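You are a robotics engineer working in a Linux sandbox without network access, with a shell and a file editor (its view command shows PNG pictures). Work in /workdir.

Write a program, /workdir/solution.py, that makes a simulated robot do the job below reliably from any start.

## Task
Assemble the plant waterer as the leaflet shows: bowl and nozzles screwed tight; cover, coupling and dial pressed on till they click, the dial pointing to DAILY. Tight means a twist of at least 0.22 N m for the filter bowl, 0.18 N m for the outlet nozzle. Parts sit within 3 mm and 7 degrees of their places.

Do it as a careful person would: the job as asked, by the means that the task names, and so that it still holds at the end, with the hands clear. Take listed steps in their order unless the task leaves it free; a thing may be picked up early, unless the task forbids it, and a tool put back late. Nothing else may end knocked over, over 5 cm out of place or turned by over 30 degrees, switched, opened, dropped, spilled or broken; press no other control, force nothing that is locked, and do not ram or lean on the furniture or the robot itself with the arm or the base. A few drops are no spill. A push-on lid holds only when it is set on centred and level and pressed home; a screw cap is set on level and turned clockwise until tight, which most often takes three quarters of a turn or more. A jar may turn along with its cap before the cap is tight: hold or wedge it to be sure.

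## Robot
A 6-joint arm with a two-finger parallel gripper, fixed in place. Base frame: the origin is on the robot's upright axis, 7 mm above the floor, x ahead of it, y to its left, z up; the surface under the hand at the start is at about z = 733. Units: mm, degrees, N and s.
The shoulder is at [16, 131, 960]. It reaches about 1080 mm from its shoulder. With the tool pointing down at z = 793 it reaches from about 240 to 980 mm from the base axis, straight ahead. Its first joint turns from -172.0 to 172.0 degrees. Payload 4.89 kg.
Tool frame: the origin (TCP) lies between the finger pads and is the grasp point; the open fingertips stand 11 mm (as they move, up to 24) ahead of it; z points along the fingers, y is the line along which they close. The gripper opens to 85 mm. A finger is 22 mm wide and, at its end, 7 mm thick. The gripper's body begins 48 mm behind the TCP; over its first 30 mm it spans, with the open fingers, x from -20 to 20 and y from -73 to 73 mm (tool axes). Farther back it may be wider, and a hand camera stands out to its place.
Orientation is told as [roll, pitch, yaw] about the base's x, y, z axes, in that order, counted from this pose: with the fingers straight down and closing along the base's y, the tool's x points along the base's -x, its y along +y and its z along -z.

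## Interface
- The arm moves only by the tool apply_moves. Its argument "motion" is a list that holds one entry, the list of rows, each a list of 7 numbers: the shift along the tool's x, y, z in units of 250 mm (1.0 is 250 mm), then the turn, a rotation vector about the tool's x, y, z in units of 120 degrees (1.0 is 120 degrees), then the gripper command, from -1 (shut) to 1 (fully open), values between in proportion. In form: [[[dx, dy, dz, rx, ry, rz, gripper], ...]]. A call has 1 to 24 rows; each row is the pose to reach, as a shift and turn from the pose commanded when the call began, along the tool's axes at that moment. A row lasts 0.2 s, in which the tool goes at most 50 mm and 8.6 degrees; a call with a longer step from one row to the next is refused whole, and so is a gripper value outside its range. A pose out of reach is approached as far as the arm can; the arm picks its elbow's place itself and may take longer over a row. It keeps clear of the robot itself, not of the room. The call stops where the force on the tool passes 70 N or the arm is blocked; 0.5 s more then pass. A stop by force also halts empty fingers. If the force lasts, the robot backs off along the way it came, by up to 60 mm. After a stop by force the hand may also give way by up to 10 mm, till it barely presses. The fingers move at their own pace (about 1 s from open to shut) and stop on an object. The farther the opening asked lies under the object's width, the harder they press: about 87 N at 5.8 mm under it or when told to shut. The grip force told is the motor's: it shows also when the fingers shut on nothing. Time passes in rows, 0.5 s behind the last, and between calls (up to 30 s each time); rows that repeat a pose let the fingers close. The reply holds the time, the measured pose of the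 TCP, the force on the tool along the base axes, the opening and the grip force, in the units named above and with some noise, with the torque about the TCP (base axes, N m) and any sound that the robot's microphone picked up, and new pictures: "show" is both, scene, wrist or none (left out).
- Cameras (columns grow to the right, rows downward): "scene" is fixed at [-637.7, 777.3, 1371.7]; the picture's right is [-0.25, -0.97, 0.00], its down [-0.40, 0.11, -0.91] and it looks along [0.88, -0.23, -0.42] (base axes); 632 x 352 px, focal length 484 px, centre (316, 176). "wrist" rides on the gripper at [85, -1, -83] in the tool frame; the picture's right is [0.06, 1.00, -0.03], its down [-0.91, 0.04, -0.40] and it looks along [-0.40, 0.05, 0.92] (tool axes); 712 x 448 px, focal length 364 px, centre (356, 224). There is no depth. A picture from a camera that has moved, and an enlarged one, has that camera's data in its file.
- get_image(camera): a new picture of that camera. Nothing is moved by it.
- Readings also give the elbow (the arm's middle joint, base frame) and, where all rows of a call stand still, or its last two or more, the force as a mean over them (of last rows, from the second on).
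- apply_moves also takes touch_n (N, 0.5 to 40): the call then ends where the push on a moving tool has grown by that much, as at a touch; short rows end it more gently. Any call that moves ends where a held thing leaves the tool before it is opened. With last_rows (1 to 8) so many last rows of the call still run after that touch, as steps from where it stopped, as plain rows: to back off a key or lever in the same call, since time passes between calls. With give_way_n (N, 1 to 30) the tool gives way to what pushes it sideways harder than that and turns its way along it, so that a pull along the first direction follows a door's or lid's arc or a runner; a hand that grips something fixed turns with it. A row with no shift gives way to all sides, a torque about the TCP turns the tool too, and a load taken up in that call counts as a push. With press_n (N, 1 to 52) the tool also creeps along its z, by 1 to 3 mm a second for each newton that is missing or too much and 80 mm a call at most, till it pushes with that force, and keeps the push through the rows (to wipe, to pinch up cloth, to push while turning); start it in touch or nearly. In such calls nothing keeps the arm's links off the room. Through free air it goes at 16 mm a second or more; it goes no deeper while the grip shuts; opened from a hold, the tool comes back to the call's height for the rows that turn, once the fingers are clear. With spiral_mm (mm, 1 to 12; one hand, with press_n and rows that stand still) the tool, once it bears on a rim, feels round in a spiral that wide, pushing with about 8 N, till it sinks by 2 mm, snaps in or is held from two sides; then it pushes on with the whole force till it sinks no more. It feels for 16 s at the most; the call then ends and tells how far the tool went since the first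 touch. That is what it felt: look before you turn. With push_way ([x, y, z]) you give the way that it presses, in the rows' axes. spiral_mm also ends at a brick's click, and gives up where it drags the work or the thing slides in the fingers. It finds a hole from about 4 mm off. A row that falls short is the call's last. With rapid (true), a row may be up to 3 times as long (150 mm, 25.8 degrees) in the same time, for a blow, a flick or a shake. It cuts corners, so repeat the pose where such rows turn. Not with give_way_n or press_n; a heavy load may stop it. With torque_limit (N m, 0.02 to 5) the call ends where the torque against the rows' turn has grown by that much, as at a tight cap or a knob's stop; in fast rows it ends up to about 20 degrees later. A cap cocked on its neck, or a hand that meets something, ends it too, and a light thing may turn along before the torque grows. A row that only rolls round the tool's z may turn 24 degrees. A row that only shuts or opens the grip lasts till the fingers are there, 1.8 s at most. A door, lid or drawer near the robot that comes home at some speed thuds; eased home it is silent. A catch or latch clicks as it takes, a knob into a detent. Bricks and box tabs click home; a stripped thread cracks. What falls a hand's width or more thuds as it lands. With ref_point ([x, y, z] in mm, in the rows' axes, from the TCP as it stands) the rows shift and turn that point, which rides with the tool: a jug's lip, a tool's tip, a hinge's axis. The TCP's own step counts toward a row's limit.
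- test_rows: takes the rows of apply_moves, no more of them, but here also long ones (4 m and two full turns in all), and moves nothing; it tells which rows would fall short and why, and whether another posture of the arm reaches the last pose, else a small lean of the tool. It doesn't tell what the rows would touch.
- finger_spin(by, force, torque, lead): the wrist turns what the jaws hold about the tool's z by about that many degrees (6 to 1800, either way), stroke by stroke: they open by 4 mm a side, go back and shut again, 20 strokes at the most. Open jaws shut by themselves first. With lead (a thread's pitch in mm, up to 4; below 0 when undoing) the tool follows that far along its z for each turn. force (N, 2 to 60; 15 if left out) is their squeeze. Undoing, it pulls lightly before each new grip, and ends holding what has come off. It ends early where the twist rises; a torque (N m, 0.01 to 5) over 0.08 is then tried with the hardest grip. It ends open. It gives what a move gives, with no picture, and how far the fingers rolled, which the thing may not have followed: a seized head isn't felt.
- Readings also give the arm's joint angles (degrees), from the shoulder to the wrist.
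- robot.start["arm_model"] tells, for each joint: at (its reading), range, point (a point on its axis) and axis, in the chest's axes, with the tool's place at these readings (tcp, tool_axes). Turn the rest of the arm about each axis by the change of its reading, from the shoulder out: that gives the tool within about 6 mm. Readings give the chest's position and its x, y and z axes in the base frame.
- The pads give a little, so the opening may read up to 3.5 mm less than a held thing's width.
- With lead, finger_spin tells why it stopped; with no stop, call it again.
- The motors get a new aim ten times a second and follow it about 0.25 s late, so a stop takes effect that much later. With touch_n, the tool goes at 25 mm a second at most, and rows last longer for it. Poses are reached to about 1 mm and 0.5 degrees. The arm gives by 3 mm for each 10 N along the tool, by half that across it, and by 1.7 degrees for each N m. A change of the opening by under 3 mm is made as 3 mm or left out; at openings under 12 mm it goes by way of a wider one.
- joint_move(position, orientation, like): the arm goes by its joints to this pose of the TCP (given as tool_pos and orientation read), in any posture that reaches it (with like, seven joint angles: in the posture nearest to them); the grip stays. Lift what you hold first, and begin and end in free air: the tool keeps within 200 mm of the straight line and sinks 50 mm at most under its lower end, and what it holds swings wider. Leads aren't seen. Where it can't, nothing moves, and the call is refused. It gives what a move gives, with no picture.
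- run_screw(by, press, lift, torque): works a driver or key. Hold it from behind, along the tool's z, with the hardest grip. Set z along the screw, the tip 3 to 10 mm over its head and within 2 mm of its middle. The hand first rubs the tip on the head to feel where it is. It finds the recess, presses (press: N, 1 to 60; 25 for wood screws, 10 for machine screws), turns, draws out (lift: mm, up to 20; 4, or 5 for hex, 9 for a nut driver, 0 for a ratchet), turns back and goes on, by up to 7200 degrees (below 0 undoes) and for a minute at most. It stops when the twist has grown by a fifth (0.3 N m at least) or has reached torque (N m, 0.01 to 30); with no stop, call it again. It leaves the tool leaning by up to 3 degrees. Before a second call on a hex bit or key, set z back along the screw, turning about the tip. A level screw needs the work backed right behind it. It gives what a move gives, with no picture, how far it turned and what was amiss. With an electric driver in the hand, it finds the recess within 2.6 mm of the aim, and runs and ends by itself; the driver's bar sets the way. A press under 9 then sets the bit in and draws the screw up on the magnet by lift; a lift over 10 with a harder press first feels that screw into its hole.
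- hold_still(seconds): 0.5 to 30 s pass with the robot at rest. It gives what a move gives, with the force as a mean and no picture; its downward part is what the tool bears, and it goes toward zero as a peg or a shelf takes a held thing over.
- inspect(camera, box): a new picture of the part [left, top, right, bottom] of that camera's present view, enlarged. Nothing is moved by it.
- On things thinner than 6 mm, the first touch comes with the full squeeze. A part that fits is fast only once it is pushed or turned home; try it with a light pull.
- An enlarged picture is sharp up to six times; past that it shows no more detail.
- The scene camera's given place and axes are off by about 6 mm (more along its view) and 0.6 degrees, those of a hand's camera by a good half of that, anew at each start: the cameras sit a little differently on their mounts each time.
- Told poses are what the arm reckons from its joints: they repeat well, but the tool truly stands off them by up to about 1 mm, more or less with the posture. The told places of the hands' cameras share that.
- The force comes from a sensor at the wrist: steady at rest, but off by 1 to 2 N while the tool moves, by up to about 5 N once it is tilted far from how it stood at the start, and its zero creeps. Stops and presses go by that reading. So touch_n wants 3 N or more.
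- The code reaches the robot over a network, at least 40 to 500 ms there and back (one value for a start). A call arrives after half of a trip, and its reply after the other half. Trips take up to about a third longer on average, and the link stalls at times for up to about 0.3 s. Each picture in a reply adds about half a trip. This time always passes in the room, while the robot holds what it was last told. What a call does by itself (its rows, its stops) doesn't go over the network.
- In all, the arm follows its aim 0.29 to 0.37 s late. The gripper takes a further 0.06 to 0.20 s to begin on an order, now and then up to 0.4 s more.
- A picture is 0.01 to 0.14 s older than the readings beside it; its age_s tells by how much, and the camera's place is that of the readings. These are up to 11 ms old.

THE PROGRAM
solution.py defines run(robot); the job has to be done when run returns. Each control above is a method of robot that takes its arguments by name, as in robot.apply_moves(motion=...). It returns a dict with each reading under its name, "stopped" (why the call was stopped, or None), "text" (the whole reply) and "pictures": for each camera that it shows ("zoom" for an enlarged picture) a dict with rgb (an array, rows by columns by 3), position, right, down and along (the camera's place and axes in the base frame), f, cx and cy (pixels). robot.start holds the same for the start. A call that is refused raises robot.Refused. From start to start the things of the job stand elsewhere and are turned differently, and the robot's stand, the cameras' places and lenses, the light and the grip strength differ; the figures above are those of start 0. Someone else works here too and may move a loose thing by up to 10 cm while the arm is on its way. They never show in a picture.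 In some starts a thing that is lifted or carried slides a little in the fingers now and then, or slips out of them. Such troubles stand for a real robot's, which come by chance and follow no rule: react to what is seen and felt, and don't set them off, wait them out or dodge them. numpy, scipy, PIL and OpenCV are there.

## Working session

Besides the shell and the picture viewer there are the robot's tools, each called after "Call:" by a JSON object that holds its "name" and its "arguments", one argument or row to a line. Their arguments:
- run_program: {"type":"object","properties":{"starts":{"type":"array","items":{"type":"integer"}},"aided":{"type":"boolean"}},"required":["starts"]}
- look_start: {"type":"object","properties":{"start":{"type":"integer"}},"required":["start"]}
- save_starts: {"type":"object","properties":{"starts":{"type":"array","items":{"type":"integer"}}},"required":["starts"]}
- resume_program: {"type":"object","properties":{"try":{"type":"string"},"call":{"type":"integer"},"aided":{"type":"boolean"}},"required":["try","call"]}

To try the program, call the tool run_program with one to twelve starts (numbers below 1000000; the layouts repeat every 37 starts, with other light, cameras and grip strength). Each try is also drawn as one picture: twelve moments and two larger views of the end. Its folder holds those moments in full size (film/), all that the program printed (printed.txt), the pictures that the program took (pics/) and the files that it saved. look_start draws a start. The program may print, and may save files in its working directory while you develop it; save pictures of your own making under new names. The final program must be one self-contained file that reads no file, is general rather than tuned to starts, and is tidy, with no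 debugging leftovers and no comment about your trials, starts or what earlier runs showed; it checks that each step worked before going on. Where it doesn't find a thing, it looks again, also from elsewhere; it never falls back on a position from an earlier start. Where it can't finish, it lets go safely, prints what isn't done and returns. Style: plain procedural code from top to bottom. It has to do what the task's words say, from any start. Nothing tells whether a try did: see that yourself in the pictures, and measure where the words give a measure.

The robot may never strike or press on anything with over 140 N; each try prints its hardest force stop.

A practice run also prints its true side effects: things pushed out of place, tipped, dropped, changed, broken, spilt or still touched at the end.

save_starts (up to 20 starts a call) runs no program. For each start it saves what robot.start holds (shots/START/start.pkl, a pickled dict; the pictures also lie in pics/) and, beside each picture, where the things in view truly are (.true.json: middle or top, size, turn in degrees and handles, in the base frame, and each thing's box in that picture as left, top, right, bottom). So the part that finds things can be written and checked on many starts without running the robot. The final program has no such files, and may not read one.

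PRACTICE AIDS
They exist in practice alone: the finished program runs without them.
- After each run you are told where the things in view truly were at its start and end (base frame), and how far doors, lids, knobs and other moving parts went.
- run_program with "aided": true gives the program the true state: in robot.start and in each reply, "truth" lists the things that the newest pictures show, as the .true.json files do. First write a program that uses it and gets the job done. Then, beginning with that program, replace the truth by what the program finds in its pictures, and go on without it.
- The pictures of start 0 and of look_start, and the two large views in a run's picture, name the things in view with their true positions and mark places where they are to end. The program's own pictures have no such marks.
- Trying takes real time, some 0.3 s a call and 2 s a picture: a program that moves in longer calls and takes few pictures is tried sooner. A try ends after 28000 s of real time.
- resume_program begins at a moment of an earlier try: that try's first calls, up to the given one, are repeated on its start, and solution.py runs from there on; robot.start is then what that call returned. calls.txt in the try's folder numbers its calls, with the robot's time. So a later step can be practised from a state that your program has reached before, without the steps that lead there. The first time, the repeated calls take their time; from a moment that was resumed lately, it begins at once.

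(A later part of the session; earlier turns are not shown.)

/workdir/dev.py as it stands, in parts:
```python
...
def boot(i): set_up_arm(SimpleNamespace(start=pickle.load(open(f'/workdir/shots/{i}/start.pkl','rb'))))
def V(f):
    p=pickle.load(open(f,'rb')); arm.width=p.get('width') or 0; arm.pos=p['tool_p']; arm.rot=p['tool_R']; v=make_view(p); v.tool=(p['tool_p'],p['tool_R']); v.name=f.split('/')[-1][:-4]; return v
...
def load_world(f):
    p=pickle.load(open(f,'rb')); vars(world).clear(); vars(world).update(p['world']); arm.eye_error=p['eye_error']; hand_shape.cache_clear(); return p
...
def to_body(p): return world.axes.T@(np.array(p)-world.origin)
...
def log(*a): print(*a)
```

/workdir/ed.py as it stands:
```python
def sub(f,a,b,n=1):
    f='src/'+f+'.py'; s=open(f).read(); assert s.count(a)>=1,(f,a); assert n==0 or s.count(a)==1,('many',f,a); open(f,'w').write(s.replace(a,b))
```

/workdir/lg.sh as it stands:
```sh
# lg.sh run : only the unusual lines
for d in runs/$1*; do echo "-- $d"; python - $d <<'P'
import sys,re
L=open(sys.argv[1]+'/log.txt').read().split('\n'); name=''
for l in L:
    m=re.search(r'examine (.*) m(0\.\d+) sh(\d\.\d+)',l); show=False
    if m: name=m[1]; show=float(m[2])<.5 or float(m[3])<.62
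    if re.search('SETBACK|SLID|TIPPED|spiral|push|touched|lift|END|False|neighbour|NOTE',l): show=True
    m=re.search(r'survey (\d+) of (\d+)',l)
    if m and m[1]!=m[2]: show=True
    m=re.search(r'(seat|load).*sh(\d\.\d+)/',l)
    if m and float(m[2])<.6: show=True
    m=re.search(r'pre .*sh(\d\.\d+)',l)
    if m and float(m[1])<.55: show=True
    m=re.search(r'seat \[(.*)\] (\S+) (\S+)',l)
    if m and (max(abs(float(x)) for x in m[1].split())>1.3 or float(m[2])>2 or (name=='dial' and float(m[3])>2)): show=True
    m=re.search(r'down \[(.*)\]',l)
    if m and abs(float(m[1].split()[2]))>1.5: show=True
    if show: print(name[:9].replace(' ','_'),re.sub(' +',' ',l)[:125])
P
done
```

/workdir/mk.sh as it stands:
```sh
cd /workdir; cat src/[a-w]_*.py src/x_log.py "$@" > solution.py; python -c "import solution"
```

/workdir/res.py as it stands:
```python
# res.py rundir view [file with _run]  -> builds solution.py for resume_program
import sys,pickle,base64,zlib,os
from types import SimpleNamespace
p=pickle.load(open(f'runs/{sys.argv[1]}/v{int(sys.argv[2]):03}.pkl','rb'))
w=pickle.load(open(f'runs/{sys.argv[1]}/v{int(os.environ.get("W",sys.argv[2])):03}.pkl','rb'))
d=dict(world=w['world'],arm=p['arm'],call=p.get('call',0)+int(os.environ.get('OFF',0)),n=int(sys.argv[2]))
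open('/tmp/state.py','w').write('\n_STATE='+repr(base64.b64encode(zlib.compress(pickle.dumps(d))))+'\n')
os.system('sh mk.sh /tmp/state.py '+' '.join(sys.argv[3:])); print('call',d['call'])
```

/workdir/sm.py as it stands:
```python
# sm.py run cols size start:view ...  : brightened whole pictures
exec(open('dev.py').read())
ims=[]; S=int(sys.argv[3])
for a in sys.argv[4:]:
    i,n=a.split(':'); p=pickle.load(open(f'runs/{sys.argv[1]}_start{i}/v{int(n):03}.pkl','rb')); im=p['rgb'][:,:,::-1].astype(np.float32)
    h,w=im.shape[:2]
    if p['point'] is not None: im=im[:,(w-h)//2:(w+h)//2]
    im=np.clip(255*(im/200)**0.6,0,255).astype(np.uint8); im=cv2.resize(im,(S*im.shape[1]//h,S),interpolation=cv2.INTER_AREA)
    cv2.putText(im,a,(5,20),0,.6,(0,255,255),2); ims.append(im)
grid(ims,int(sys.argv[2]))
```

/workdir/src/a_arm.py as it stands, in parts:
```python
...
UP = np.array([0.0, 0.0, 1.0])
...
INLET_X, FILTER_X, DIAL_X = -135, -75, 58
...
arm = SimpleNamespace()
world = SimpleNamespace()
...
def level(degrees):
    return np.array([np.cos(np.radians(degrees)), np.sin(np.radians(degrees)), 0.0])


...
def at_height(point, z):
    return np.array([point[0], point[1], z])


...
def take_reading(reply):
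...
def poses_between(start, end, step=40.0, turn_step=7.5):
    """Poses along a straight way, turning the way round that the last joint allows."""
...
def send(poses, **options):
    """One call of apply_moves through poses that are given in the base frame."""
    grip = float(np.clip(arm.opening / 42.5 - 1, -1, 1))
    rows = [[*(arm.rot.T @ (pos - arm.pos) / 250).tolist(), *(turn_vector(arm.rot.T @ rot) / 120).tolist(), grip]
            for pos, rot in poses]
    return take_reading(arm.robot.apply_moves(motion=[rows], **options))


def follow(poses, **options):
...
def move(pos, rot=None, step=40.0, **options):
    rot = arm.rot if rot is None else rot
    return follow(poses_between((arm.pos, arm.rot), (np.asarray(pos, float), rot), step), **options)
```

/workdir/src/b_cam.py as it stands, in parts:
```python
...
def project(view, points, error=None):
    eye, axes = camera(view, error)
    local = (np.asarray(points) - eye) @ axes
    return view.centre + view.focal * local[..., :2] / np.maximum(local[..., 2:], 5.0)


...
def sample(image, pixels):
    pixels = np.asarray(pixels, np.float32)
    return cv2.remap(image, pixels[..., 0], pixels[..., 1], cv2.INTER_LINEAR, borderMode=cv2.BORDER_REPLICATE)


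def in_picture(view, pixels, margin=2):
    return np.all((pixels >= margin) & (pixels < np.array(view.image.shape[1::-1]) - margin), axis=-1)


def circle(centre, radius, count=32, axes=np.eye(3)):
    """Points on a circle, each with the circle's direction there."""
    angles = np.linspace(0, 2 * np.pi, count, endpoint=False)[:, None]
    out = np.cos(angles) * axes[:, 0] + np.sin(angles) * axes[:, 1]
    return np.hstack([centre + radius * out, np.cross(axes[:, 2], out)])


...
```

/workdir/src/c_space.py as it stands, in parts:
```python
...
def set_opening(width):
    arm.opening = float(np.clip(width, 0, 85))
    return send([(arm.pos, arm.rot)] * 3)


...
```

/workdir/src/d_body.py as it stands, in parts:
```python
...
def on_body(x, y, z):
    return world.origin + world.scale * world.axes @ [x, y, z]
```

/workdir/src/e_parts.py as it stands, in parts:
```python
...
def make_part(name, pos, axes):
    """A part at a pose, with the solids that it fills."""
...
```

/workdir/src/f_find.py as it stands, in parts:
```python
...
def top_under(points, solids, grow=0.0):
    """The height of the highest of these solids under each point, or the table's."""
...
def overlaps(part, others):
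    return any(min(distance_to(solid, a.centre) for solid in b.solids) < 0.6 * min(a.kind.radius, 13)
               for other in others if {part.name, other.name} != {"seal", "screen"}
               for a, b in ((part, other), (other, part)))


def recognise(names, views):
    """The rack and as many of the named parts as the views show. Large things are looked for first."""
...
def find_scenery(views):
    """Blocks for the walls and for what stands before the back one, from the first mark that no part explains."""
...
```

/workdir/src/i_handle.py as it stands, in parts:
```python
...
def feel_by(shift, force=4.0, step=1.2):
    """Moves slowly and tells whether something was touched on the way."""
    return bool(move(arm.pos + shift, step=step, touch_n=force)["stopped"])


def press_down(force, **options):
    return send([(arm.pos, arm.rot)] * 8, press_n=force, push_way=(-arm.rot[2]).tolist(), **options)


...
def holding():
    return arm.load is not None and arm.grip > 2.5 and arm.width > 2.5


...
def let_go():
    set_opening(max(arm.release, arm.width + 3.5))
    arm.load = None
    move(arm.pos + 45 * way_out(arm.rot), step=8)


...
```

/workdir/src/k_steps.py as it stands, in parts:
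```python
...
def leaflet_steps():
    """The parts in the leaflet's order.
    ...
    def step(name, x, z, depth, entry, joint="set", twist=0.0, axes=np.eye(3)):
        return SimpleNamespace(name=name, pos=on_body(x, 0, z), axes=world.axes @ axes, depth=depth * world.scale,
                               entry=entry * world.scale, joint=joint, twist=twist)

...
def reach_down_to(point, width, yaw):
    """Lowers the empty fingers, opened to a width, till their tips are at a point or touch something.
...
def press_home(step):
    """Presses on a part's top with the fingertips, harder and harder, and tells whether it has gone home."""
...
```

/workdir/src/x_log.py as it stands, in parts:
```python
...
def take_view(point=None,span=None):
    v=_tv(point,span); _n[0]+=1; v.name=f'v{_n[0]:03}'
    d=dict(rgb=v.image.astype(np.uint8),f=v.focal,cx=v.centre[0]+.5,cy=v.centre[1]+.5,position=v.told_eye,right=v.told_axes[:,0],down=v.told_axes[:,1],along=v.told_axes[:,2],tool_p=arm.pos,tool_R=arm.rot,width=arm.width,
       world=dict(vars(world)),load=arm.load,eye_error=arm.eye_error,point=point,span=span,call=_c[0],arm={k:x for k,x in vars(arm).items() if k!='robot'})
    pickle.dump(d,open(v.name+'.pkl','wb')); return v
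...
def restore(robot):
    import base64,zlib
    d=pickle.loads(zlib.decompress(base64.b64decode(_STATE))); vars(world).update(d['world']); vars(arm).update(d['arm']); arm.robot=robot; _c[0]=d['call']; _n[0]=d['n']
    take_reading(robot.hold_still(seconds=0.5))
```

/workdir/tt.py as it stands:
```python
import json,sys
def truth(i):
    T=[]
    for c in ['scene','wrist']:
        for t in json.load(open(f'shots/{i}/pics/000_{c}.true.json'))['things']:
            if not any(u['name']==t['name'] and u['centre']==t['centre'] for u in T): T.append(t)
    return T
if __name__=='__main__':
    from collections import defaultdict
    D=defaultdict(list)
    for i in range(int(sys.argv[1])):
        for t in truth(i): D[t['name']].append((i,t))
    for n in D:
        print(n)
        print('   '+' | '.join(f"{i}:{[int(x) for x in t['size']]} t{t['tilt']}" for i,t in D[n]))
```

```bash
cd /workdir && tr() { sed -n "$2p" runs/$1/trace.txt | sed -E "s/, 'push_way': \[[^]]*\]//; s/apply_moves//; s/stops so far: 1, the hardest at 70 N//; s/mean force: \[[^]]*\]//" | cut -c1-190; }; tr 021_start2 104,110; tr 021_start2 322,332; tr 021_start2 824,830
```

```text
104   3 [433.6, 531.3, 825.9] [0.0, 0.0, 84.8] [-0.8, 0.1, -0.5] [-0.02, -0.13, 0.0] 49.9 0.1 
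105   3 [432.5, 531.8, 826.1] [0.0, 0.0, 84.8] [-1.0, 0.2, -0.6] [-0.02, -0.15, -0.01] 35.2 0.0 
106  {'touch_n': 4.0} 16 [433.4, 531.3, 811.3] [0.1, 0.0, 84.8] [-0.8, -0.1, 0.4] [0.07, -0.17, 0.01] 35.2 0.1 stopped in row 10: the force on the tool changed by as much as was asked; the c
107  {'press_n': 12} 8 [433.5, 531.7, 809.3] [-0.2, 0.0, 84.8] [-1.1, -2.6, 11.0] [-0.12, -0.18, 0.03] 35.2 0.5 
108  {'press_n': 25} 8 [434.1, 532.1, 800.0] [0.1, -0.3, 84.9] [-3.7, -2.0, 21.2] [-0.08, 0.06, 0.05] 35.8 3.0 
109   8 [433.6, 532.5, 800.5] [0.0, -0.1, 84.9] [-1.0, -0.3, 1.0] [-0.04, -0.15, 0.01] 32.6 0.0  | stopped in row 3: the force on the tool passed its limit at 70 N (the readings are from aft
110   4 [433.7, 532.0, 825.6] [0.0, 0.0, 84.9] [-0.9, 0.3, -0.5] [-0.05, -0.17, 0.0] 35.2 0.1  | 
322   3 [479.9, 475.9, 832.7] [0.1, -0.2, 129.7] [-1.2, -0.1, 0.1] [0.01, -0.19, 0.03] 44.8 0.0  | 
323   8 [479.9, 475.9, 877.4] [0.1, -0.2, 129.7] [-0.8, 0.1, -0.7] [-0.02, -0.13, -0.02] 44.8 0.0  | 
324   24 [480.1, 475.6, 877.8] [0.0, -0.1, -28.5] [-1.3, -0.2, -0.1] [0.03, -0.2, 0.01] 44.8 0.0  | 
325   5 [479.5, 475.4, 877.5] [0.0, -0.1, -50.3] [-0.9, -0.5, -0.3] [0.07, -0.13, 0.0] 44.8 0.0  | 
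326   3 [479.5, 475.4, 877.5] [0.0, -0.1, -50.3] [-0.3, -0.4, 0.0] [0.05, -0.05, 0.0] 3.8 0.1  | 
327  {'touch_n': 4.0} 17 [479.2, 475.0, 851.3] [0.0, -0.1, -50.3] [-1.4, -0.5, 0.5] [0.09, -0.18, 0.02] 0.0 11.9  | stopped in row 16: the force on the tool changed by as much as was asked; 
328  {'press_n': 12} 8 [479.2, 475.0, 851.3] [0.0, -0.1, -50.3] [-1.6, -0.7, 0.3] [0.09, -0.22, 0.02] 0.0 1.1  | stopped in row 1: the held thing left the tool; the commanded pose is now the
329  {'press_n': 25} 8 [479.2, 475.1, 849.8] [0.2, -0.1, -50.3] [-6.6, -4.5, 26.4] [-0.04, -0.11, 0.02] 0.0 42.3  | heard: snap | 
330  {'press_n': 2} 8 [479.2, 475.1, 850.2] [0.0, -0.1, -50.3] [-1.6, -0.3, 2.8] [0.01, -0.22, 0.03] 0.0 42.1  | 
331   6 [479.3, 475.1, 864.5] [0.0, -0.1, -50.3] [-1.1, -0.5, -0.2] [0.04, -0.17, -0.01] 3.8 0.1  | stopped in row 3: the held thing left the tool; the commanded pose is now the measured one
332   4 [479.0, 475.1, 911.8] [-0.1, -0.1, -50.3] [-0.9, -0.1, -0.1] [0.01, -0.15, 0.0] 3.8 0.1  | 
824   3 [515.3, 431.8, 841.5] [0.4, -0.1, -50.2] [-1.9, 0.2, 0.2] [-0.01, -0.24, -0.01] 3.8 0.0  | 
825  {'touch_n': 4.0} 15 [515.8, 432.1, 817.4] [0.4, -0.1, -50.2] [-1.7, 0.9, 3.1] [-0.17, -0.17, 0.0] 3.8 0.2  | 
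826  {'press_n': 12} 8 [515.1, 431.7, 816.8] [0.2, -0.1, -50.2] [-6.6, -3.0, 11.3] [-0.1, -0.11, 0.0] 0.0 42.0  | 
827  {'press_n': 25} 8 [514.6, 431.3, 815.9] [0.2, 0.0, -50.2] [-10.9, -4.6, 26.0] [-0.22, 0.0, -0.01] 0.0 42.0  | heard: snap | 
828  {'press_n': 2} 8 [516.0, 432.0, 816.3] [0.2, 0.0, -50.2] [-0.7, 0.4, 0.2] [0.03, -0.14, -0.02] 4.8 0.0  |  | stopped in row 6: the held thing left the tool; the commanded pose is now th
829   6 [515.3, 431.8, 841.8] [0.2, 0.0, -50.2] [-1.4, 0.7, -0.4] [-0.1, -0.18, -0.02] 4.8 0.1  | 
830   4 [515.3, 431.9, 887.7] [0.2, 0.0, -50.2] [-1.5, 0.9, -0.7] [-0.13, -0.2, -0.03] 4.8 0.0  | 
```

```bash
cd /workdir && python - <<'P'
from ed import sub
sub('a_arm','''    arm.torque = np.array(reply["torque"], float)
''','''    arm.torque = np.array(reply["torque"], float) #DEV
''')
sub('a_arm','''    return take_reading(arm.robot.apply_moves(motion=[rows], **options))
''','''    reply = take_reading(arm.robot.apply_moves(motion=[rows], **options))
    if arm.load and has_parted(reply):
        arm.load_width = np.inf
    return reply


def has_parted(reply):
    return "left the tool" in (reply["stopped"] or "")
''')
sub('a_arm','''    rot = arm.rot if rot is None else rot
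    return follow(poses_between((arm.pos, arm.rot), (np.asarray(pos, float), rot), step), **options)
''','''    """Goes straight to a pose. Empty fingers go on when they are stopped for parting from a thing that they touched."""
    end = np.asarray(pos, float), arm.rot if rot is None else rot
    for _ in range(3):
        reply = follow(poses_between((arm.pos, arm.rot), end, step), **options)
        if arm.load or not has_parted(reply):
            break
    return reply
''')
sub('i_handle','''    return arm.load is not None and arm.grip > 2.5 and arm.width > 2.5
''','''    """Whether the fingers have something between them. The seal is too soft to be felt by their force."""
    if arm.load and arm.load.name == "seal":
        return arm.load_width < np.inf
    return arm.load is not None and arm.grip > 6 and arm.width > 2.5
''')
sub('i_handle','''    if not holding() or abs(arm.width - grasp.width) > 3.5:
''','''    if not holding() or (part.name != "seal" and abs(arm.width - grasp.width) > 3):
''')
sub('i_handle','''    arm.load_width = grasp.width
''','''    arm.load_width = arm.width
''')
sub('i_handle','''    if not holding() or abs(arm.width - arm.load_width) > 4:''','''    if not holding() or abs(arm.width - arm.load_width) > 3:''')
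sub('k_steps','''    for _ in range(3):
        for yaw in (45, 135):''','''    for forces in ((12, 25), (20, 36), (25, 48), (25, 48)):
        for yaw in (45, 135):''')
sub('k_steps','for force in (12, 25, 36, 48):','for force in forces:')
sub('k_steps','''            flat = (flat + 1) * (arm.pos[2] - pos[2] < 2.3)
            move(pos + 26 * UP, step=5)
''','''            flat = (flat + 1) * (arm.pos[2] - pos[2] < 2.3)
            back_off_to(pos + 26 * UP)
''')
sub('k_steps','''    press_down(2)
    move(pos + 26 * UP, step=8)
    return home''','''    back_off_to(pos + 26 * UP)
    return home''')
sub('k_steps','''def seat_seal(step):''','''def back_off_to(pos):
    if arm.force[2] > 5:
        press_down(2)
    move(pos, step=5)


def seat_seal(step):''')
sub('k_steps','reach_down_to(top - UP, 4, 0)','reach_down_to(top - UP, 0, 0)')
sub('k_steps','''    return seen if share > 0.45 else None
''','''    return seen if share > 0.45 and (step.name != "seal" or covers_green(seen, views)) else None
''')
sub('k_steps','''def look_at_place(step, axes):''','''def covers_green(seal, views):
    """Whether the seal's ring hides the green of the body, whose neck has edges much like the seal's."""
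    greens = []
    for radius, view in product((18.7, 29), views):
        ring = circle(2 * seal.centre - seal.pos, radius * world.scale, 48, seal.axes)[:, :3]
        red, green, blue = np.log(sample(view.image, project(view, ring)[None])[0] + 15).T
        greens.append(np.median(2 * green - red - blue))
    log('  greens',np.array(greens)*100) #DEV
    return np.mean(greens[:2]) < np.mean(greens[2:]) - 0.25


def look_at_place(step, axes):''')
sub('k_steps','''    part = look_at_place(step, axes)
    if part is None:''','''    part = look_at_place(step, axes)
    if part and part.pos[2] - step.pos[2] > 1.8 and step.joint in ("lay", "set"):
        home = seat_seal(step) if step.joint == "lay" else press_home(step)
        part = look_at_place(step, axes)
    if part is None:''')
P
cat > /tmp/t.py <<'P'
exec(open('dev.py').read())
boot(9); vs=[V(f'runs/021_start9/v{n:03}.pkl') for n in range(83,93)]; load_world('runs/021_start9/v092.pkl')
t=time.time(); L=recognise([s.name for s in world.steps],vs); print(time.time()-t)
for p in L:
    if p.name=='seal': print(to_body(p.centre),p.match,p.axes[:,2])
world.loose=L; sc=find_scenery(vs); print([ (to_body(s.centre)[:2].round(),s.half[:2]) for s in sc][::2])
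# greens when present / absent
for r,ns in (('018_start5',None),('018_start7',None),('018_start9',None),('021_start2',None)):
    n=int([l for l in open(f'runs/{r}/log.txt') if ' seat ' in l][0].split('c')[0]); load_world(f'runs/{r}/v{n:03}.pkl')
    st=leaflet_steps()[0]; covers_green(make_part('seal',st.pos,st.axes),[V(f'runs/{r}/v{k:03}.pkl') for k in (n-1,n)])
    covers_green(make_part('seal',st.pos,st.axes),[v for v in (V(f'runs/{r}/v{k:03}.pkl') for k in range(12,18)) if in_picture(v,project(v,st.pos),100)][-2:])
P
python /tmp/t.py
```

```text
14.163054704666138
[484.43 468.64  14.82] 0.4218934594186325 [0.47 0.4  0.79]
[(array([-510.,  395.]), array([15., 95.])), (array([-490.,  390.]), array([ 10., 100.])), (array([-470.,  385.]), array([ 15., 105.])), (array([-440.,  380.]), array([ 20., 110.])), (array([-413.,  385.]), array([ 12.5, 105. ])), (array([-398.,  390.]), array([  7.5, 100. ])), (array([-390.,  395.]), array([ 5., 95.])), (array([-385.,  400.]), array([ 5., 90.])), (array([-380.,  410.]), array([ 5., 80.])), (array([-253.,  470.]), array([127.5,  20. ])), (array([-125.,  420.]), array([ 5., 70.])), (array([-120.,  410.]), array([ 5., 80.])), (array([-112.,  400.]), array([ 7.5, 90. ])), (array([-105.,  395.]), array([ 5., 95.])), (array([-95., 390.]), array([ 10., 100.])), (array([-62., 385.]), array([ 27.5, 105. ])), (array([ 40., 380.]), array([ 80., 110.])), (array([180., 375.]), array([ 65., 115.])), (array([290., 370.]), array([ 50., 120.])), (array([342., 375.]), array([  7.5, 115. ])), (array([350., 380.]), array([  5., 110.])), (array([415., 470.]), array([65., 20.])), (array([480., 435.]), array([ 5., 55.])), (array([490., 420.]), array([10., 70.])), (array([505., 410.]), array([10., 80.])), (array([542., 405.]), array([32.5, 85. ])), (array([575.,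 410.]), array([ 5., 80.])), (array([582., 415.]), array([ 7.5, 75. ])), (array([593., 420.]), array([ 7.5, 70. ])), (array([600., 425.]), array([ 5., 65.])), (array([605., 430.]), array([ 5., 60.])), (array([625., 435.]), array([20., 55.])), (array([765.,  -0.]), array([135., 900.]))]
  greens [-4.46 -1.93 37.39 41.55]
  greens [36.6  36.25 37.64 39.06]
  greens [-9.67 -3.06 23.84 29.16]
  greens [27.11 23.19 25.43 27.49]
  greens [-5.07 -6.34 34.17 38.64]
  greens [33.17 33.26 34.44 37.06]
  greens [ 1.69  2.57 49.42 52.8 ]
  greens [48.3  47.78 50.25 51.75]
```

```bash
cd /workdir && python - <<'P'
from ed import sub
sub('k_steps','np.mean(greens[2:]) - 0.25','np.mean(greens[2:]) - 0.15')
sub('f_find','''            if match > 0.36 and not overlaps(''','''            enough = 0.52 if top_under(spot[None], world.scenery)[0] > world.table else 0.36
            if match > enough and not overlaps(''')
P
sh mk.sh
```

```text
(no output)
```

Call:
{"name": "run_program", "arguments": {
  "starts": [1,3,4,7]
}}

```text
start 1: the program ran to its end; ended at 2486 s after 849 calls; force stops 0; side effects: none; picture: runs/022_start1/film.png
truly, at the start (base frame, mm): filter seal middle [157.0, 675.0, 759.0], turned 91.0 degrees; filter screen middle [559.0, 285.0, 762.0], turned 140.0 degrees; timer battery middle [167.0, 830.0, 763.0], turned 154.0 degrees; timer battery middle [130.0, 771.0, 768.0], turned -62.0 degrees; blue dripper middle [266.0, 445.0, 749.0], turned 98.0 degrees; red dripper middle [122.0, 490.0, 749.0], turned 75.0 degrees; yellow dripper middle [84.0, 528.0, 749.0], turned -137.0 degrees; white dripper middle [262.0, 751.0, 749.0], turned 74.0 degrees; filter bowl middle [185.0, 537.0, 759.0], turned -16.0 degrees; battery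 cover middle [461.0, 259.0, 756.0], turned -168.0 degrees; timer dial middle [580.0, 135.0, 747.0], turned -42.0 degrees; hose coupling middle [424.0, 621.0, 753.0], turned -162.0 degrees; outlet nozzle middle [376.0, 752.0, 751.0], turned -93.0 degrees; outlet nozzle middle [700.0, 391.0, 751.0], turned -9.0 degrees; outlet nozzle middle [540.0, 568.0, 751.0], turned 113.0 degrees; outlet nozzle middle [772.0, 327.0, 751.0], turned 34.0 degrees
truly, at the end (base frame, mm): filter seal middle [266.0, 591.0, 777.0], turned 31.0 degrees; filter bowl middle [266.0, 591.0, 812.0], turned 10.0 degrees; battery cover middle [321.0, 545.0, 809.0], turned 140.0 degrees; timer dial middle [363.0, 510.0, 785.0], turned -41.0 degrees; hose coupling middle [222.0, 627.0, 803.0], turned -159.0 degrees; outlet nozzle middle [439.0, 447.0, 796.0], turned 69.0 degrees; outlet nozzle middle [477.0, 415.0, 796.0], turned 104.0 degrees; outlet nozzle middle [401.0, 479.0, 796.0], turned 63.0 degrees; outlet nozzle middle [515.0, 384.0, 796.0], turned 26.0 degrees; parts block middle [117.0, 707.0, 751.0], turned -72.0 degrees
The waterer is assembled.

start 3: the program ran to its end; ended at 2194 s after 864 calls; force stops 0; side effects: none; picture: runs/022_start3/film.png
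truly, at the start (base frame, mm): filter seal middle [384.0, 751.0, 759.0], turned 139.0 degrees; filter screen middle [528.0, 273.0, 762.0], turned -164.0 degrees; timer battery middle [329.0, 509.0, 762.0], turned -130.0 degrees; timer battery middle [306.0, 817.0, 768.0], turned 100.0 degrees; blue dripper middle [543.0, 880.0, 748.0], turned 136.0 degrees; red dripper middle [513.0, 790.0, 748.0], turned -24.0 degrees; yellow dripper middle [494.0, 401.0, 748.0], turned 14.0 degrees; white dripper middle [528.0, 666.0, 748.0], turned -119.0 degrees; filter bowl middle [673.0, 175.0, 758.0], turned -85.0 degrees; battery cover middle [624.0, 609.0, 756.0], turned -120.0 degrees; timer dial middle [893.0, 161.0, 747.0], turned -38.0 degrees; hose coupling middle [217.0, 649.0, 752.0], turned -106.0 degrees; outlet nozzle middle [684.0, 577.0, 751.0], turned -106.0 degrees; outlet nozzle middle [630.0, 849.0, 751.0], turned 45.0 degrees; outlet nozzle middle [729.0, 477.0, 751.0], turned -40.0 degrees; outlet nozzle middle [840.0, 195.0, 751.0], turned 111.0 degrees
truly, at the end (base frame, mm): filter seal middle [477.0, 574.0, 777.0], turned 39.0 degrees; filter bowl middle [477.0, 574.0, 811.0], turned 7.0 degrees; battery cover middle [530.0, 526.0, 809.0], turned 138.0 degrees; timer dial middle [571.0, 490.0, 785.0], turned -42.0 degrees; hose coupling middle [435.0, 612.0, 803.0], turned -150.0 degrees; outlet nozzle middle [607.0, 457.0, 796.0], turned 159.0 degrees; outlet nozzle middle [717.0, 359.0, 796.0], turned 110.0 degrees; outlet nozzle middle [644.0, 424.0, 796.0], turned 162.0 degrees; outlet nozzle middle [680.0, 391.0, 796.0], turned 106.0 degrees; parts block middle [330.0, 756.0, 751.0], turned -38.0 degrees; glazed planter middle [498.0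, 1005.0, 810.0], turned -27.0 degrees
The waterer is assembled.

start 4: the program ran to its end; ended at 2565 s after 951 calls; force stops 0; side effects: none; picture: runs/022_start4/film.png
truly, at the start (base frame, mm): filter seal middle [358.0, 712.0, 763.0], turned -41.0 degrees; filter screen middle [857.0, 30.0, 767.0], turned 162.0 degrees; timer battery middle [241.0, 650.0, 767.0], turned 33.0 degrees; timer battery middle [303.0, 795.0, 772.0], turned -131.0 degrees; blue dripper middle [143.0, 640.0, 753.0], turned 89.0 degrees; red dripper middle [317.0, 510.0, 753.0], turned 84.0 degrees; yellow dripper middle [379.0, 413.0, 753.0], turned -19.0 degrees; white dripper middle [224.0, 682.0, 753.0], turned -99.0 degrees; filter bowl middle [408.0, 78.0, 763.0], turned 38.0 degrees; battery cover middle [668.0, 409.0, 761.0], turned -178.0 degrees; timer dial middle [742.0, 421.0, 752.0], turned -59.0 degrees; hose coupling middle [616.0, 487.0, 757.0], turned -100.0 degrees; outlet nozzle middle [559.0, 582.0, 755.0], turned 10.0 degrees; outlet nozzle middle [484.0, 543.0, 755.0], turned -128.0 degrees; outlet nozzle middle [511.0, 156.0, 755.0], turned 79.0 degrees; outlet nozzle middle [827.0, 199.0, 755.0], turned 51.0 degrees
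truly, at the end (base frame, mm): filter seal middle [400.0, 498.0, 781.0], turned 44.0 degrees; filter bowl middle [400.0, 498.0, 815.0], turned 8.0 degrees; battery cover middle [444.0, 444.0, 813.0], turned 129.0 degrees; timer dial middle [478.0, 402.0, 789.0], turned -51.0 degrees; hose coupling middle [364.0, 541.0, 807.0], turned -176.0 degrees; outlet nozzle middle [570.0, 289.0, 800.0], turned -130.0 degrees; outlet nozzle middle [600.0, 252.0, 800.0], turned -136.0 degrees; outlet nozzle middle [539.0, 327.0, 800.0], turned -127.0 degrees; outlet nozzle middle [508.0, 364.0, 800.0], turned -120.0 degrees; parts block middle [308.0, 730.0, 755.0], turned -55.0 degrees
The waterer is assembled.

start 7: the program ran to its end; ended at 982 s after 465 calls; force stops 0; side effects: none; picture: runs/022_start7/film.png
truly, at the start (base frame, mm): filter seal middle [210.0, 598.0, 758.0], turned -38.0 degrees; filter screen middle [551.0, 319.0, 761.0], turned 177.0 degrees; timer battery middle [395.0, 658.0, 761.0], turned -50.0 degrees; timer battery middle [135.0, 663.0, 767.0], turned -38.0 degrees; blue dripper middle [386.0, 727.0, 748.0], turned -47.0 degrees; red dripper middle [259.0, 877.0, 748.0], turned 28.0 degrees; yellow dripper middle [444.0, 646.0, 748.0], turned 138.0 degrees; white dripper middle [247.0, 451.0, 748.0], turned 123.0 degrees; filter bowl middle [825.0, 164.0, 758.0], turned -162.0 degrees; battery cover middle [878.0, 350.0, 755.0], turned 121.0 degrees; timer dial middle [804.0, 365.0, 746.0], turned 158.0 degrees; hose coupling middle [665.0, 469.0, 752.0], turned 112.0 degrees; outlet nozzle middle [459.0, 411.0, 750.0], turned -77.0 degrees; outlet nozzle middle [577.0, 556.0, 750.0], turned 94.0 degrees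; outlet nozzle middle [507.0, 593.0, 750.0], turned -60.0 degrees; outlet nozzle middle [728.0, 401.0, 750.0], turned -66.0 degrees
truly, at the end (base frame, mm): filter seal middle [208.0, 599.0, 758.0], turned -41.0 degrees; filter screen middle [551.0, 319.0, 761.0], turned 177.0 degrees; timer battery middle [395.0, 658.0, 761.0], turned -50.0 degrees; timer battery middle [135.0, 663.0, 767.0], turned -38.0 degrees; blue dripper middle [386.0, 727.0, 748.0], turned -47.0 degrees; red dripper middle [259.0, 877.0, 748.0], turned 28.0 degrees; yellow dripper middle [444.0, 646.0, 748.0], turned 138.0 degrees; white dripper middle [247.0, 451.0, 748.0], turned 123.0 degrees; filter bowl middle [825.0, 164.0, 758.0], turned -162.0 degrees; battery cover middle [878.0, 350.0, 755.0], turned 121.0 degrees; timer dial middle [804.0, 365.0, 746.0], turned 158.0 degrees; hose coupling middle [665.0, 469.0, 752.0], turned 112.0 degrees; outlet nozzle middle [459.0, 411.0, 750.0], turned -77.0 degrees; outlet nozzle middle [577.0, 556.0, 750.0], turned 94.0 degrees; outlet nozzle middle [507.0, 593.0, 750.0], turned -60.0 degrees; outlet nozzle middle [728.0, 401.0, 750.0], turned -66.0 degrees
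Setback: the seal is not at its place
Setback: the seal is not at its place
Setback: the seal is not at its place
Setback: the seal is not at its place
Setback: the seal is not at its place
Not fitted: seal, screen, bowl, battery, battery, cover, blue dripper, red dripper, yellow dripper, white dripper, nozzle, nozzle, nozzle, nozzle, dial, coupling
```

```bash
cd /workdir && sed -i 's/END|False|neigh/END|click False|neigh/' lg.sh; sh lg.sh '022_start[134]'; sed -E 's/ +/ /g' runs/022_start7/log.txt | head -12 | cut -c1-110; grep -E ' grip ' runs/022_start7/log.txt | cut -c1-90; cat > trc.sh <<'E'
sed -n "$2p" runs/$1/trace.txt | sed -E "s/, 'push_way': \[[^]]*\]//; s/apply_moves//; s/stops so far: [0-9]+, the hardest at [0-9]+ N//; s/mean force: \[[^]]*\]//" | cut -c1-${3:-170}
E
sh trc.sh 022_start7 76,82; python sm.py 022 4 280 7:32 7:33 7:34 7:35
```

```text
-- runs/022_start1
nozzle 188c701 spiral [-0.3 0.1 6.7] [-0.6 -0.4 2.2]
coupling 220c849 END wall 1711 cpu 67
-- runs/022_start3
bowl 59c209 spiral [0.5 0.4 8.9] [-0.5 1.6 6.0]
bowl 59c210 spiral [0.4 0.4 8.9] [0.0 -1.4 0.3]
battery 77c283 spiral [-0.2 0.0 0.7] [-0.1 0.7 0.4]
red_dripp 110c419 spiral [-0.2 -0.2 0.0] [0.5 1.0 0.3]
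coupling 218c846 spiral [-0.3 0.2 1.4] [1.4 1.6 1.8]
coupling 220c864 END wall 1566 cpu 61
-- runs/022_start4
screen 47c252 load [-1.9 -0.2 2.3] [-0.0 0.6 0.0] sh0.84/0.84 f52 SLID 
bowl 63c319 spiral [0.2 0.3 9.3] [0.3 -1.1 1.3]
bowl 63c320 spiral [0.2 0.3 9.3] [1.0 -1.6 1.3]
bowl 65c330 seat [0.0 -0.0 1.4] 0.0 0.0 sh0.74/0.74
red_dripp 108c498 spiral [0.2 -0.5 0.7] [0.4 0.9 0.6]
nozzle 164c713 load [1.1 -0.0 0.4] [0.0 1.1 0.1] sh0.91/0.91 f67 SLID 
coupling 218c951 END wall 1742 cpu 72
28c63 survey 17 of 17
32c71 examine seal m0.83 sh0.91 [-0.1 -0.4 0.5] z 17.6 tilt 0
33c75 pick lean0 hold9 low-4.2 play8 c5.0+2.4+0.0 roll0 pre [-0.1 -0.2 -0.0] sh0.90
33c80 grip w-1.3 f1/1 err [-0.1 -0.3 -0.3] F [0.3 -0.1 1.2] s0.0
34c95 centre [0.1 0.2 0.4] 42.83054824420096
35c106 centre [0.3 0.1 0.5] 42.83054824420096
36c112 seal [-0.0 -0.3 0.2] 35.4 s0.1
36c117 seal [0.6 0.3 0.7] 35.4 s0.4
38c124 seat [-0.0 2.4 15.5] 14.8 11.9 sh0.17/0.29
38c124 SETBACK the seal is not at its place
48c151 survey 17 of 17
52c159 examine seal m0.83 sh0.92 [-0.3 -0.9 0.2] z 17.3 tilt 0
33c80   grip w-1.3 f1/1 err [-0.1 -0.3 -0.3] F [0.3 -0.1 1.2] s0.0
53c166   grip w-1.6 f1/1 err [0.0 0.2 -0.1] F [0.5 -0.1 1.6] s0.2
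73c253   grip w-1.6 f0/0 err [-0.3 0.3 -0.9] F [0.5 -0.8 0.9] s0.4
93c334   grip w-1.0 f1/1 err [-0.1 0.4 -0.4] F [0.6 -0.9 0.8] s0.3
113c420   grip w-2.0 f1/1 err [0.2 -0.3 -0.0] F [0.1 -0.2 1.5] s0.3
76   5 [210.4, 598.6, 820.4] [0.5, 0.1, 48.8] [0.1, -0.5, 0.4] [0.07, 0.07, -0.01] 43.6 0.1 
77   5 [210.6, 597.7, 820.5] [0.5, 0.1, 48.8] [-0.2, 0.1, 0.3] [-0.01, 0.02, -0.03] 43.6 0.1 
78   5 [210.2, 598.1, 820.3] [0.5, 0.1, 48.8] [0.3, 0.2, 0.4] [-0.03, 0.08, -0.01] 43.6 0.0 
79  {'touch_n': 4.0} 20 [210.4, 598.1, 775.7] [0.5, 0.1, 48.8] [-0.2, -0.4, 0.2] [0.04, 0.03, -0.02] 43.6 0.1 
80   3 [210.4, 598.1, 775.9] [0.5, 0.1, 49.3] [0.3, -0.1, 1.2] [-0.01, 0.11, -0.01] 26.4 0.7 
81   8 [210.3, 598.0, 820.2] [0.5, 0.1, 49.3] [0.0, -0.1, 0.0] [0.02, 0.05, 0.0] 25.7 0.1 
82   3 [210.0, 597.9, 843.3] [0.5, 0.1, 49.3] [0.8, 0.2, 0.3] [-0.03, 0.15, -0.04] 25.7 0.0 
```

View /workdir/v/a.png

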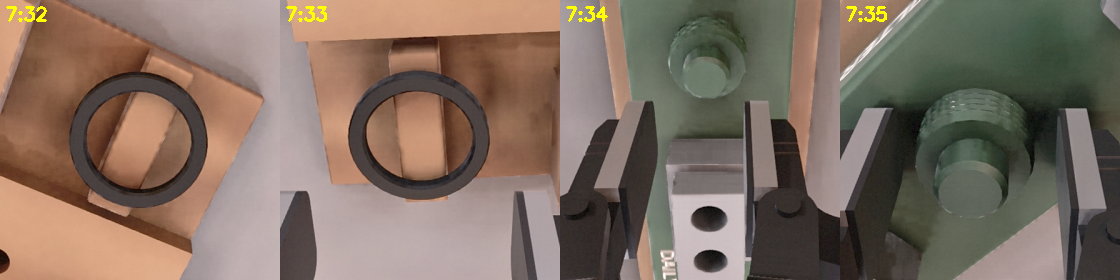

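```bash
cd /workdir && python - <<'P'
from ed import sub
sub('i_handle','''    set_opening(grasp.width - (2 if part.name == "seal" else 6))
    f0=arm.grip #DEV
    if part.name != "seal" and 8 < arm.grip < 45:
        set_opening(0)
    log('  grip',f'w{arm.width-grasp.width:.1f} f{f0:.0f}/{arm.grip:.0f}','err',err,'F',arm.force,world.settled) #DEV
    arm.load_width = arm.width
    if not holding() or (part.name != "seal" and abs(arm.width - grasp.width) > 3):
''','''    gripped = grip_seal(grasp.width) if part.name == "seal" else grip(grasp.width)
    log('  grip',f'w{arm.width-grasp.width:.1f} f{arm.grip:.0f}','err',err,'F',arm.force,world.settled) #DEV
    arm.load_width = arm.width
    if not gripped:
''')
sub('i_handle','''def pick(part, grasp):''','''def grip(width):
    """Closes firmly on a rigid part and tells whether the fingers have met it."""
    set_opening(width - 6)
    if 6 < arm.grip < 45:
        set_opening(0)
    return arm.grip > 6 and abs(arm.width - width) < 3


def grip_seal(width):
    """Squashes the seal till it pushes back and tells whether it does."""
    for narrower in (2, 6, 10, 15):
        set_opening(width - narrower)
        if arm.grip > 2.8:
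            return True
    return False


def pick(part, grasp):''')
sub('k_steps','feel_by(-10 * UP)\n        let_go()','feel_by(-6 * UP)\n        let_go()')
sub('k_steps','43, 57, 9, "screw"','43, 57, 11, "screw"')
P
sh mk.sh; for i in 1 3 4; do grep -E ' grip ' runs/022_start$i/log.txt | head -1| cut -c1-40;  echo "$(grep -E '  seal |   press|  centre' runs/022_start$i/log.txt | sed -E 's/^[0-9c]+ +//; s/ +/ /g; s/centre.*/C/; s/seal \[\S+ \S+ (\S+)\].*/| T\1/; s/press \[\S+ \S+ (\S+)\] \[\S+ \S+ (\S+)\]/\1@\2/' | tr '\n' ' ')"; grep -E "click" runs/022_start$i/log.txt | cut -c8-24| tr '\n' ' '; done
```

```text
32c74   grip w-2.0 f1/1 err [0.3 -0.0 -0
C C | T11.3 8.1@10.5 -0.0@25.5 | T0.2 
  click True 40 [    click True 12     click True 52  32c77   grip w-1.1 f2/2 err [-0.2 -0.1 0
C C | T11.0 4.6@8.5 0.1@24.6 | T0.5 
  click True 12 [    click True 25     click True 40  32c75   grip w-1.4 f2/2 err [-0.1 0.1 0.
C C | T12.3 10.8@13.0 7.8@24.9 | T12.0 4.8@8.8 3.5@26.0 | T11.1 9.3@10.8 8.9@24.8 | T10.5 3.0@8.7 0.6@24.8 C C | T10.4 9.3@17.7 8.3@35.4 | T12.6 1.9@17.7 0.5@36.6 | T11.0 9.0@20.4 8.6@36.6 | T12.9 1.7@16.4 C C | T11.1 9.0@26.8 7.2@45.4 | T11.2 2.6@22.5 -0.2@48.5 | T0.2 
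  click True 12 [   click True 25 [    click True 40     click True 52  
```

```bash
cd /workdir && grep -E 'centre|greens| seat ' runs/022_start4/log.txt | head -8 | cut -c1-80; python sm.py 022 4 300 4:33 4:34 4:35 4:36 4:37 4:38 4:39 4:40; sh trc.sh 022_start4 108,131 130
```

```text
33c92   centre [0.2 -0.2 0.3] 42.91076965580777
34c101   centre [-0.0 0.0 0.6] 42.69567807858568
35c138   centre [0.2 -0.2 0.4] 42.69567807858568
36c149   centre [-0.2 -0.5 0.5] 42.69567807858568
37c192   centre [-0.0 0.3 0.3] 42.91076965580777
38c203   centre [-0.6 -0.1 0.5] 42.91076965580777
41c233   seat [0.6 0.2 0.7] 0.0 0.1 sh0.91/0.91
41c233   greens [-4.1 1.2 36.6 36.7]
108  {'press_n': 12} 8 [401.4, 496.2, 816.7] [-0.7, -0.2, 84.0] [2.5, -3.3, 13.0] [-0.02, -0.26, -0.04] 33.2 2.4 
109  {'press_n': 25} 8 [404.0, 496.5, 813.7] [-1.3, -0.4, 84.0] [6.7, -5.8, 24.9] [0.03, -0.46, -0.03] 34.0 5.8 
110  {'press_n': 2} 8 [400.8, 496.8, 816.0] [-0.1, -0.1, 84.1] [0.2, -1.0, 2.5] [0.08, -0.07, -0.02] 32.8 0.2 
111   6 [399.2, 496.5, 831.0] [0.0, -0.1, 84.1] [-0.4, -0.6, -0.6] [0.09, -0.08, -0.03] 32.8 0.0 
112   14 [399.6, 496.8, 832.2] [-0.3, -0.1, -5.6] [0.0, -0.3, -0.3] [0.04, -0.02, -0.01] 32.8 0.0 
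113   3 [399.6, 496.8, 832.2] [-0.3, -0.1, -5.6] [0.1, 0.0, -0.5] [0.01, -0.01, -0.01] 32.8 0.0 
114  {'touch_n': 4.0} 16 [399.3, 497.0, 817.9] [-0.3, -0.1, -5.6] [-0.1, -0.1, 0.4] [0.06, -0.04, 0.0] 32.8 0.4 stopped in row 10:
115  {'press_n': 12} 8 [399.6, 499.0, 810.7] [0.2, -0.3, -5.6] [-0.6, 4.3, 8.8] [0.14, -0.09, -0.01] 33.2 2.6 
116  {'press_n': 25} 8 [399.6, 498.8, 809.4] [-0.3, -0.6, -5.7] [-4.1, 1.8, 26.0] [-0.28, -0.13, -0.11] 34.0 9.0 
117  {'press_n': 2} 8 [399.7, 498.8, 809.9] [0.0, -0.3, -5.6] [1.0, 6.5, 1.1] [0.06, -0.12, -0.03] 33.2 2.6 
118   7 [399.0, 495.6, 830.5] [-0.3, -0.1, -5.6] [0.3, -0.1, -0.6] [0.0, 0.02, -0.02] 32.8 0.0 
119   14 [399.5, 496.4, 831.3] [0.0, -0.2, 84.2] [0.0, -0.5, -0.6] [0.07, -0.02, -0.03] 32.8 0.1 
120   3 [399.5, 496.4, 831.3] [0.0, -0.2, 84.2] [0.1, -0.5, -0.8] [0.07, -0.01, -0.03] 32.8 0.1 
121  {'touch_n': 4.0} 15 [399.5, 496.3, 817.0] [0.0, -0.2, 84.2] [0.6, -0.2, 0.0] [0.07, -0.03, -0.01] 32.8 0.3 stopped in row 10:
122  {'press_n': 12} 8 [400.6, 496.4, 815.2] [-0.4, -0.4, 84.2] [0.9, -1.9, 10.8] [0.07, -0.17, -0.01] 33.6 1.5 
123  {'press_n': 25} 8 [400.5, 496.5, 814.8] [-0.2, -0.6, 84.3] [-1.8, -4.8, 24.8] [0.13, 0.04, 0.04] 34.4 5.0 
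124  {'press_n': 2} 8 [400.2, 496.5, 815.3] [-0.1, -0.3, 84.2] [1.5, 1.4, 2.6] [0.15, -0.09, 0.01] 33.2 0.4 
125   6 [399.5, 497.0, 831.1] [0.0, -0.2, 84.2] [0.1, -0.3, -0.4] [0.05, -0.01, -0.03] 32.8 0.0 
126   15 [399.3, 497.1, 832.1] [-0.2, -0.2, -6.0] [-0.2, -0.5, -0.6] [0.07, -0.04, -0.01] 32.8 0.0 
127   3 [399.4, 497.1, 832.1] [-0.2, -0.1, -5.9] [-0.1, -0.3, -0.2] [0.05, -0.03, -0.01] 32.8 0.0 
128  {'touch_n': 4.0} 16 [399.3, 497.6, 816.4] [-0.2, -0.1, -6.0] [-0.2, 1.1, -0.3] [0.05, -0.06, 0.0] 32.8 0.8 stopped in row 11:
129  {'press_n': 12} 8 [399.8, 498.3, 808.9] [0.2, -0.3, -6.0] [-0.9, 4.9, 8.7] [0.03, -0.08, -0.04] 33.2 2.9 
130  {'press_n': 25} 8 [399.9, 498.0, 806.5] [-0.6, -0.4, -6.0] [-3.1, -1.4, 24.8] [-0.34, 0.02, -0.06] 34.0 7.2 
131  {'press_n': 2} 8 [399.9, 498.0, 807.0] [-0.3, -0.3, -5.9] [1.6, 3.3, 1.5] [-0.07, -0.06, -0.01] 33.2 2.1 
```

View /workdir/v/a.png

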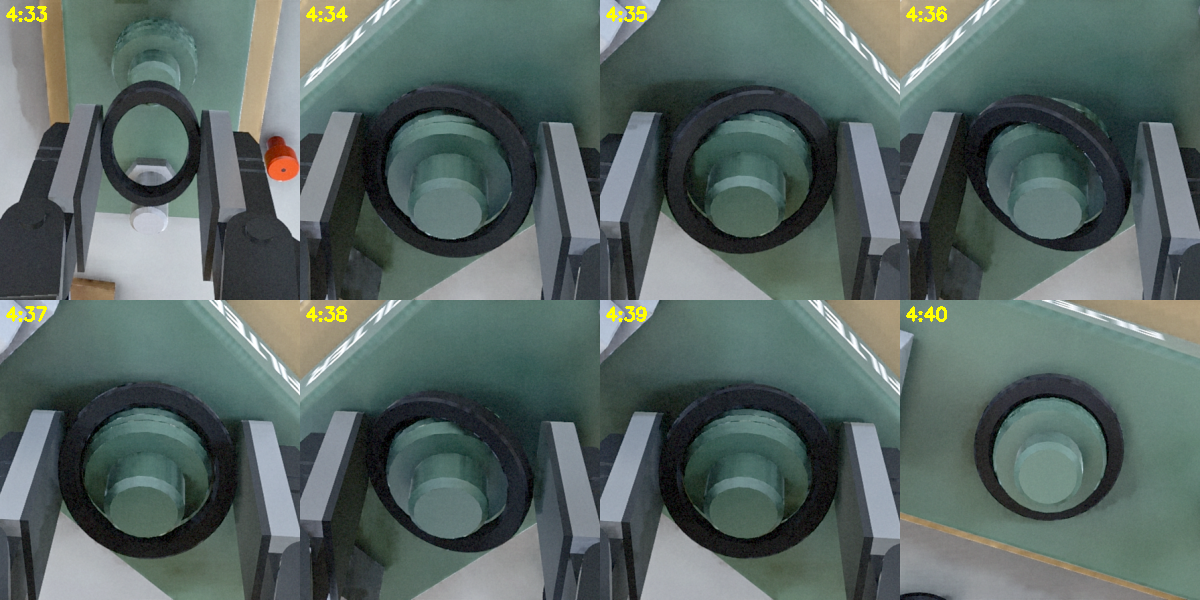

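```bash
cd /workdir && cat > src/x6.py <<'P'
def _run(robot):
    restore(robot); world.steps=leaflet_steps(); step=world.steps[0]
    world.loose=[make_part(p.name,p.pos,p.axes) for p in world.loose]
    set_opening(arm.width+8); move(arm.pos+30*UP,step=8)
    for yaw in (135,45,135):
        pos=reach_down_to(on_body(FILTER_X,0,50),26*world.scale,yaw); rot=arm.rot
        log('T',arm.pos-pos,arm.width/world.scale); take_view(step.pos+12*UP,70)
        for r in (1.5,2.5,3.2):
            if arm.pos[2]-pos[2]>1.5:
                c=at_height(pos,arm.pos[2])
                rep=send([(c+r*level(a),rot) for a in range(0,400,20)]+[(c,rot)]*2,press_n=5,push_way=(-arm.rot[2]).tolist())
                log(r,arm.pos-pos,arm.force,rep['stopped']); take_view(step.pos+12*UP,70)
        done=arm.pos[2]-pos[2]<=1.5
        back_off_to(pos+26*UP); take_view(step.pos+12*UP,70)
        if done: break
P
python res.py 022_start4 35 src/x6.py
```

```text
call 102
```

Call:
{"name": "resume_program", "arguments": {
  "try": "022_start4",
  "call": 102
}}

```text
start 4: the program ran to its end; ended at 316 s after 43 calls; force stops 0; side effects: none; picture: runs/023_start4/film.png
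truly, at the start (base frame, mm): filter seal middle [358.0, 712.0, 763.0], turned -41.0 degrees; filter screen middle [857.0, 30.0, 767.0], turned 162.0 degrees; timer battery middle [241.0, 650.0, 767.0], turned 33.0 degrees; timer battery middle [303.0, 795.0, 772.0], turned -131.0 degrees; blue dripper middle [143.0, 640.0, 753.0], turned 89.0 degrees; red dripper middle [317.0, 510.0, 753.0], turned 84.0 degrees; yellow dripper middle [379.0, 413.0, 753.0], turned -19.0 degrees; white dripper middle [224.0, 682.0, 753.0], turned -99.0 degrees; filter bowl middle [408.0, 78.0, 763.0], turned 38.0 degrees; battery cover middle [668.0, 409.0, 761.0], turned -178.0 degrees; timer dial middle [742.0, 421.0, 752.0], turned -59.0 degrees; hose coupling middle [616.0, 487.0, 757.0], turned -100.0 degrees; outlet nozzle middle [559.0, 582.0, 755.0], turned 10.0 degrees; outlet nozzle middle [484.0, 543.0, 755.0], turned -128.0 degrees; outlet nozzle middle [511.0, 156.0, 755.0], turned 79.0 degrees; outlet nozzle middle [827.0, 199.0, 755.0], turned 51.0 degrees
truly, at the end (base frame, mm): filter seal middle [400.0, 498.0, 787.0], turned 46.0 degrees; filter screen middle [857.0, 30.0, 767.0], turned 162.0 degrees; timer battery middle [241.0, 650.0, 767.0], turned 33.0 degrees; timer battery middle [303.0, 795.0, 772.0], turned -131.0 degrees; blue dripper middle [143.0, 640.0, 753.0], turned 89.0 degrees; red dripper middle [317.0, 510.0, 753.0], turned 84.0 degrees; yellow dripper middle [379.0, 413.0, 753.0], turned -19.0 degrees; white dripper middle [224.0, 682.0, 753.0], turned -99.0 degrees; filter bowl middle [408.0, 78.0, 763.0], turned 38.0 degrees; battery cover middle [668.0, 409.0, 761.0], turned -178.0 degrees; timer dial middle [742.0, 421.0, 752.0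], turned -59.0 degrees; hose coupling middle [616.0, 487.0, 757.0], turned -100.0 degrees; outlet nozzle middle [559.0, 582.0, 755.0], turned 10.0 degrees; outlet nozzle middle [484.0, 543.0, 755.0], turned -128.0 degrees; outlet nozzle middle [511.0, 156.0, 755.0], turned 79.0 degrees; parts block middle [308.0, 730.0, 755.0], turned -55.0 degrees
```

```bash
cd /workdir && sed -E 's/ +/ /g' runs/023_start4/log.txt | cut -c1-100; python sm.py 023 5 240 4:36 4:37 4:38 4:39 4:40 4:41 4:42 4:43 4:44 4:45
```

```text
35c108 T [0.7 0.3 6.3] 25.703443478040242
36c110 1.5 [0.3 0.0 5.8] [-1.3 -1.4 4.5] None
37c112 2.5 [0.2 0.0 4.5] [0.6 -1.3 4.8] None
38c114 3.2 [-0.7 -1.5 4.0] [-1.6 -5.9 6.1] None
40c121 T [0.4 0.3 4.4] 25.273260323596055
41c123 1.5 [0.2 0.2 4.0] [-0.8 -0.9 4.6] None
42c125 2.5 [0.7 -0.5 3.3] [1.9 -1.8 4.1] None
43c127 3.2 [0.6 -0.3 2.8] [3.3 -1.5 3.8] None
45c135 T [0.1 0.2 3.0] 25.273260323596055
46c137 1.5 [-0.1 -0.2 2.8] [-0.9 -1.6 5.3] None
47c139 2.5 [0.6 -0.8 2.0] [-0.9 -5.9 6.0] None
48c141 3.2 [-0.0 0.8 1.7] [-0.5 -1.2 5.4] None
50c145 END wall 70 cpu 1
```

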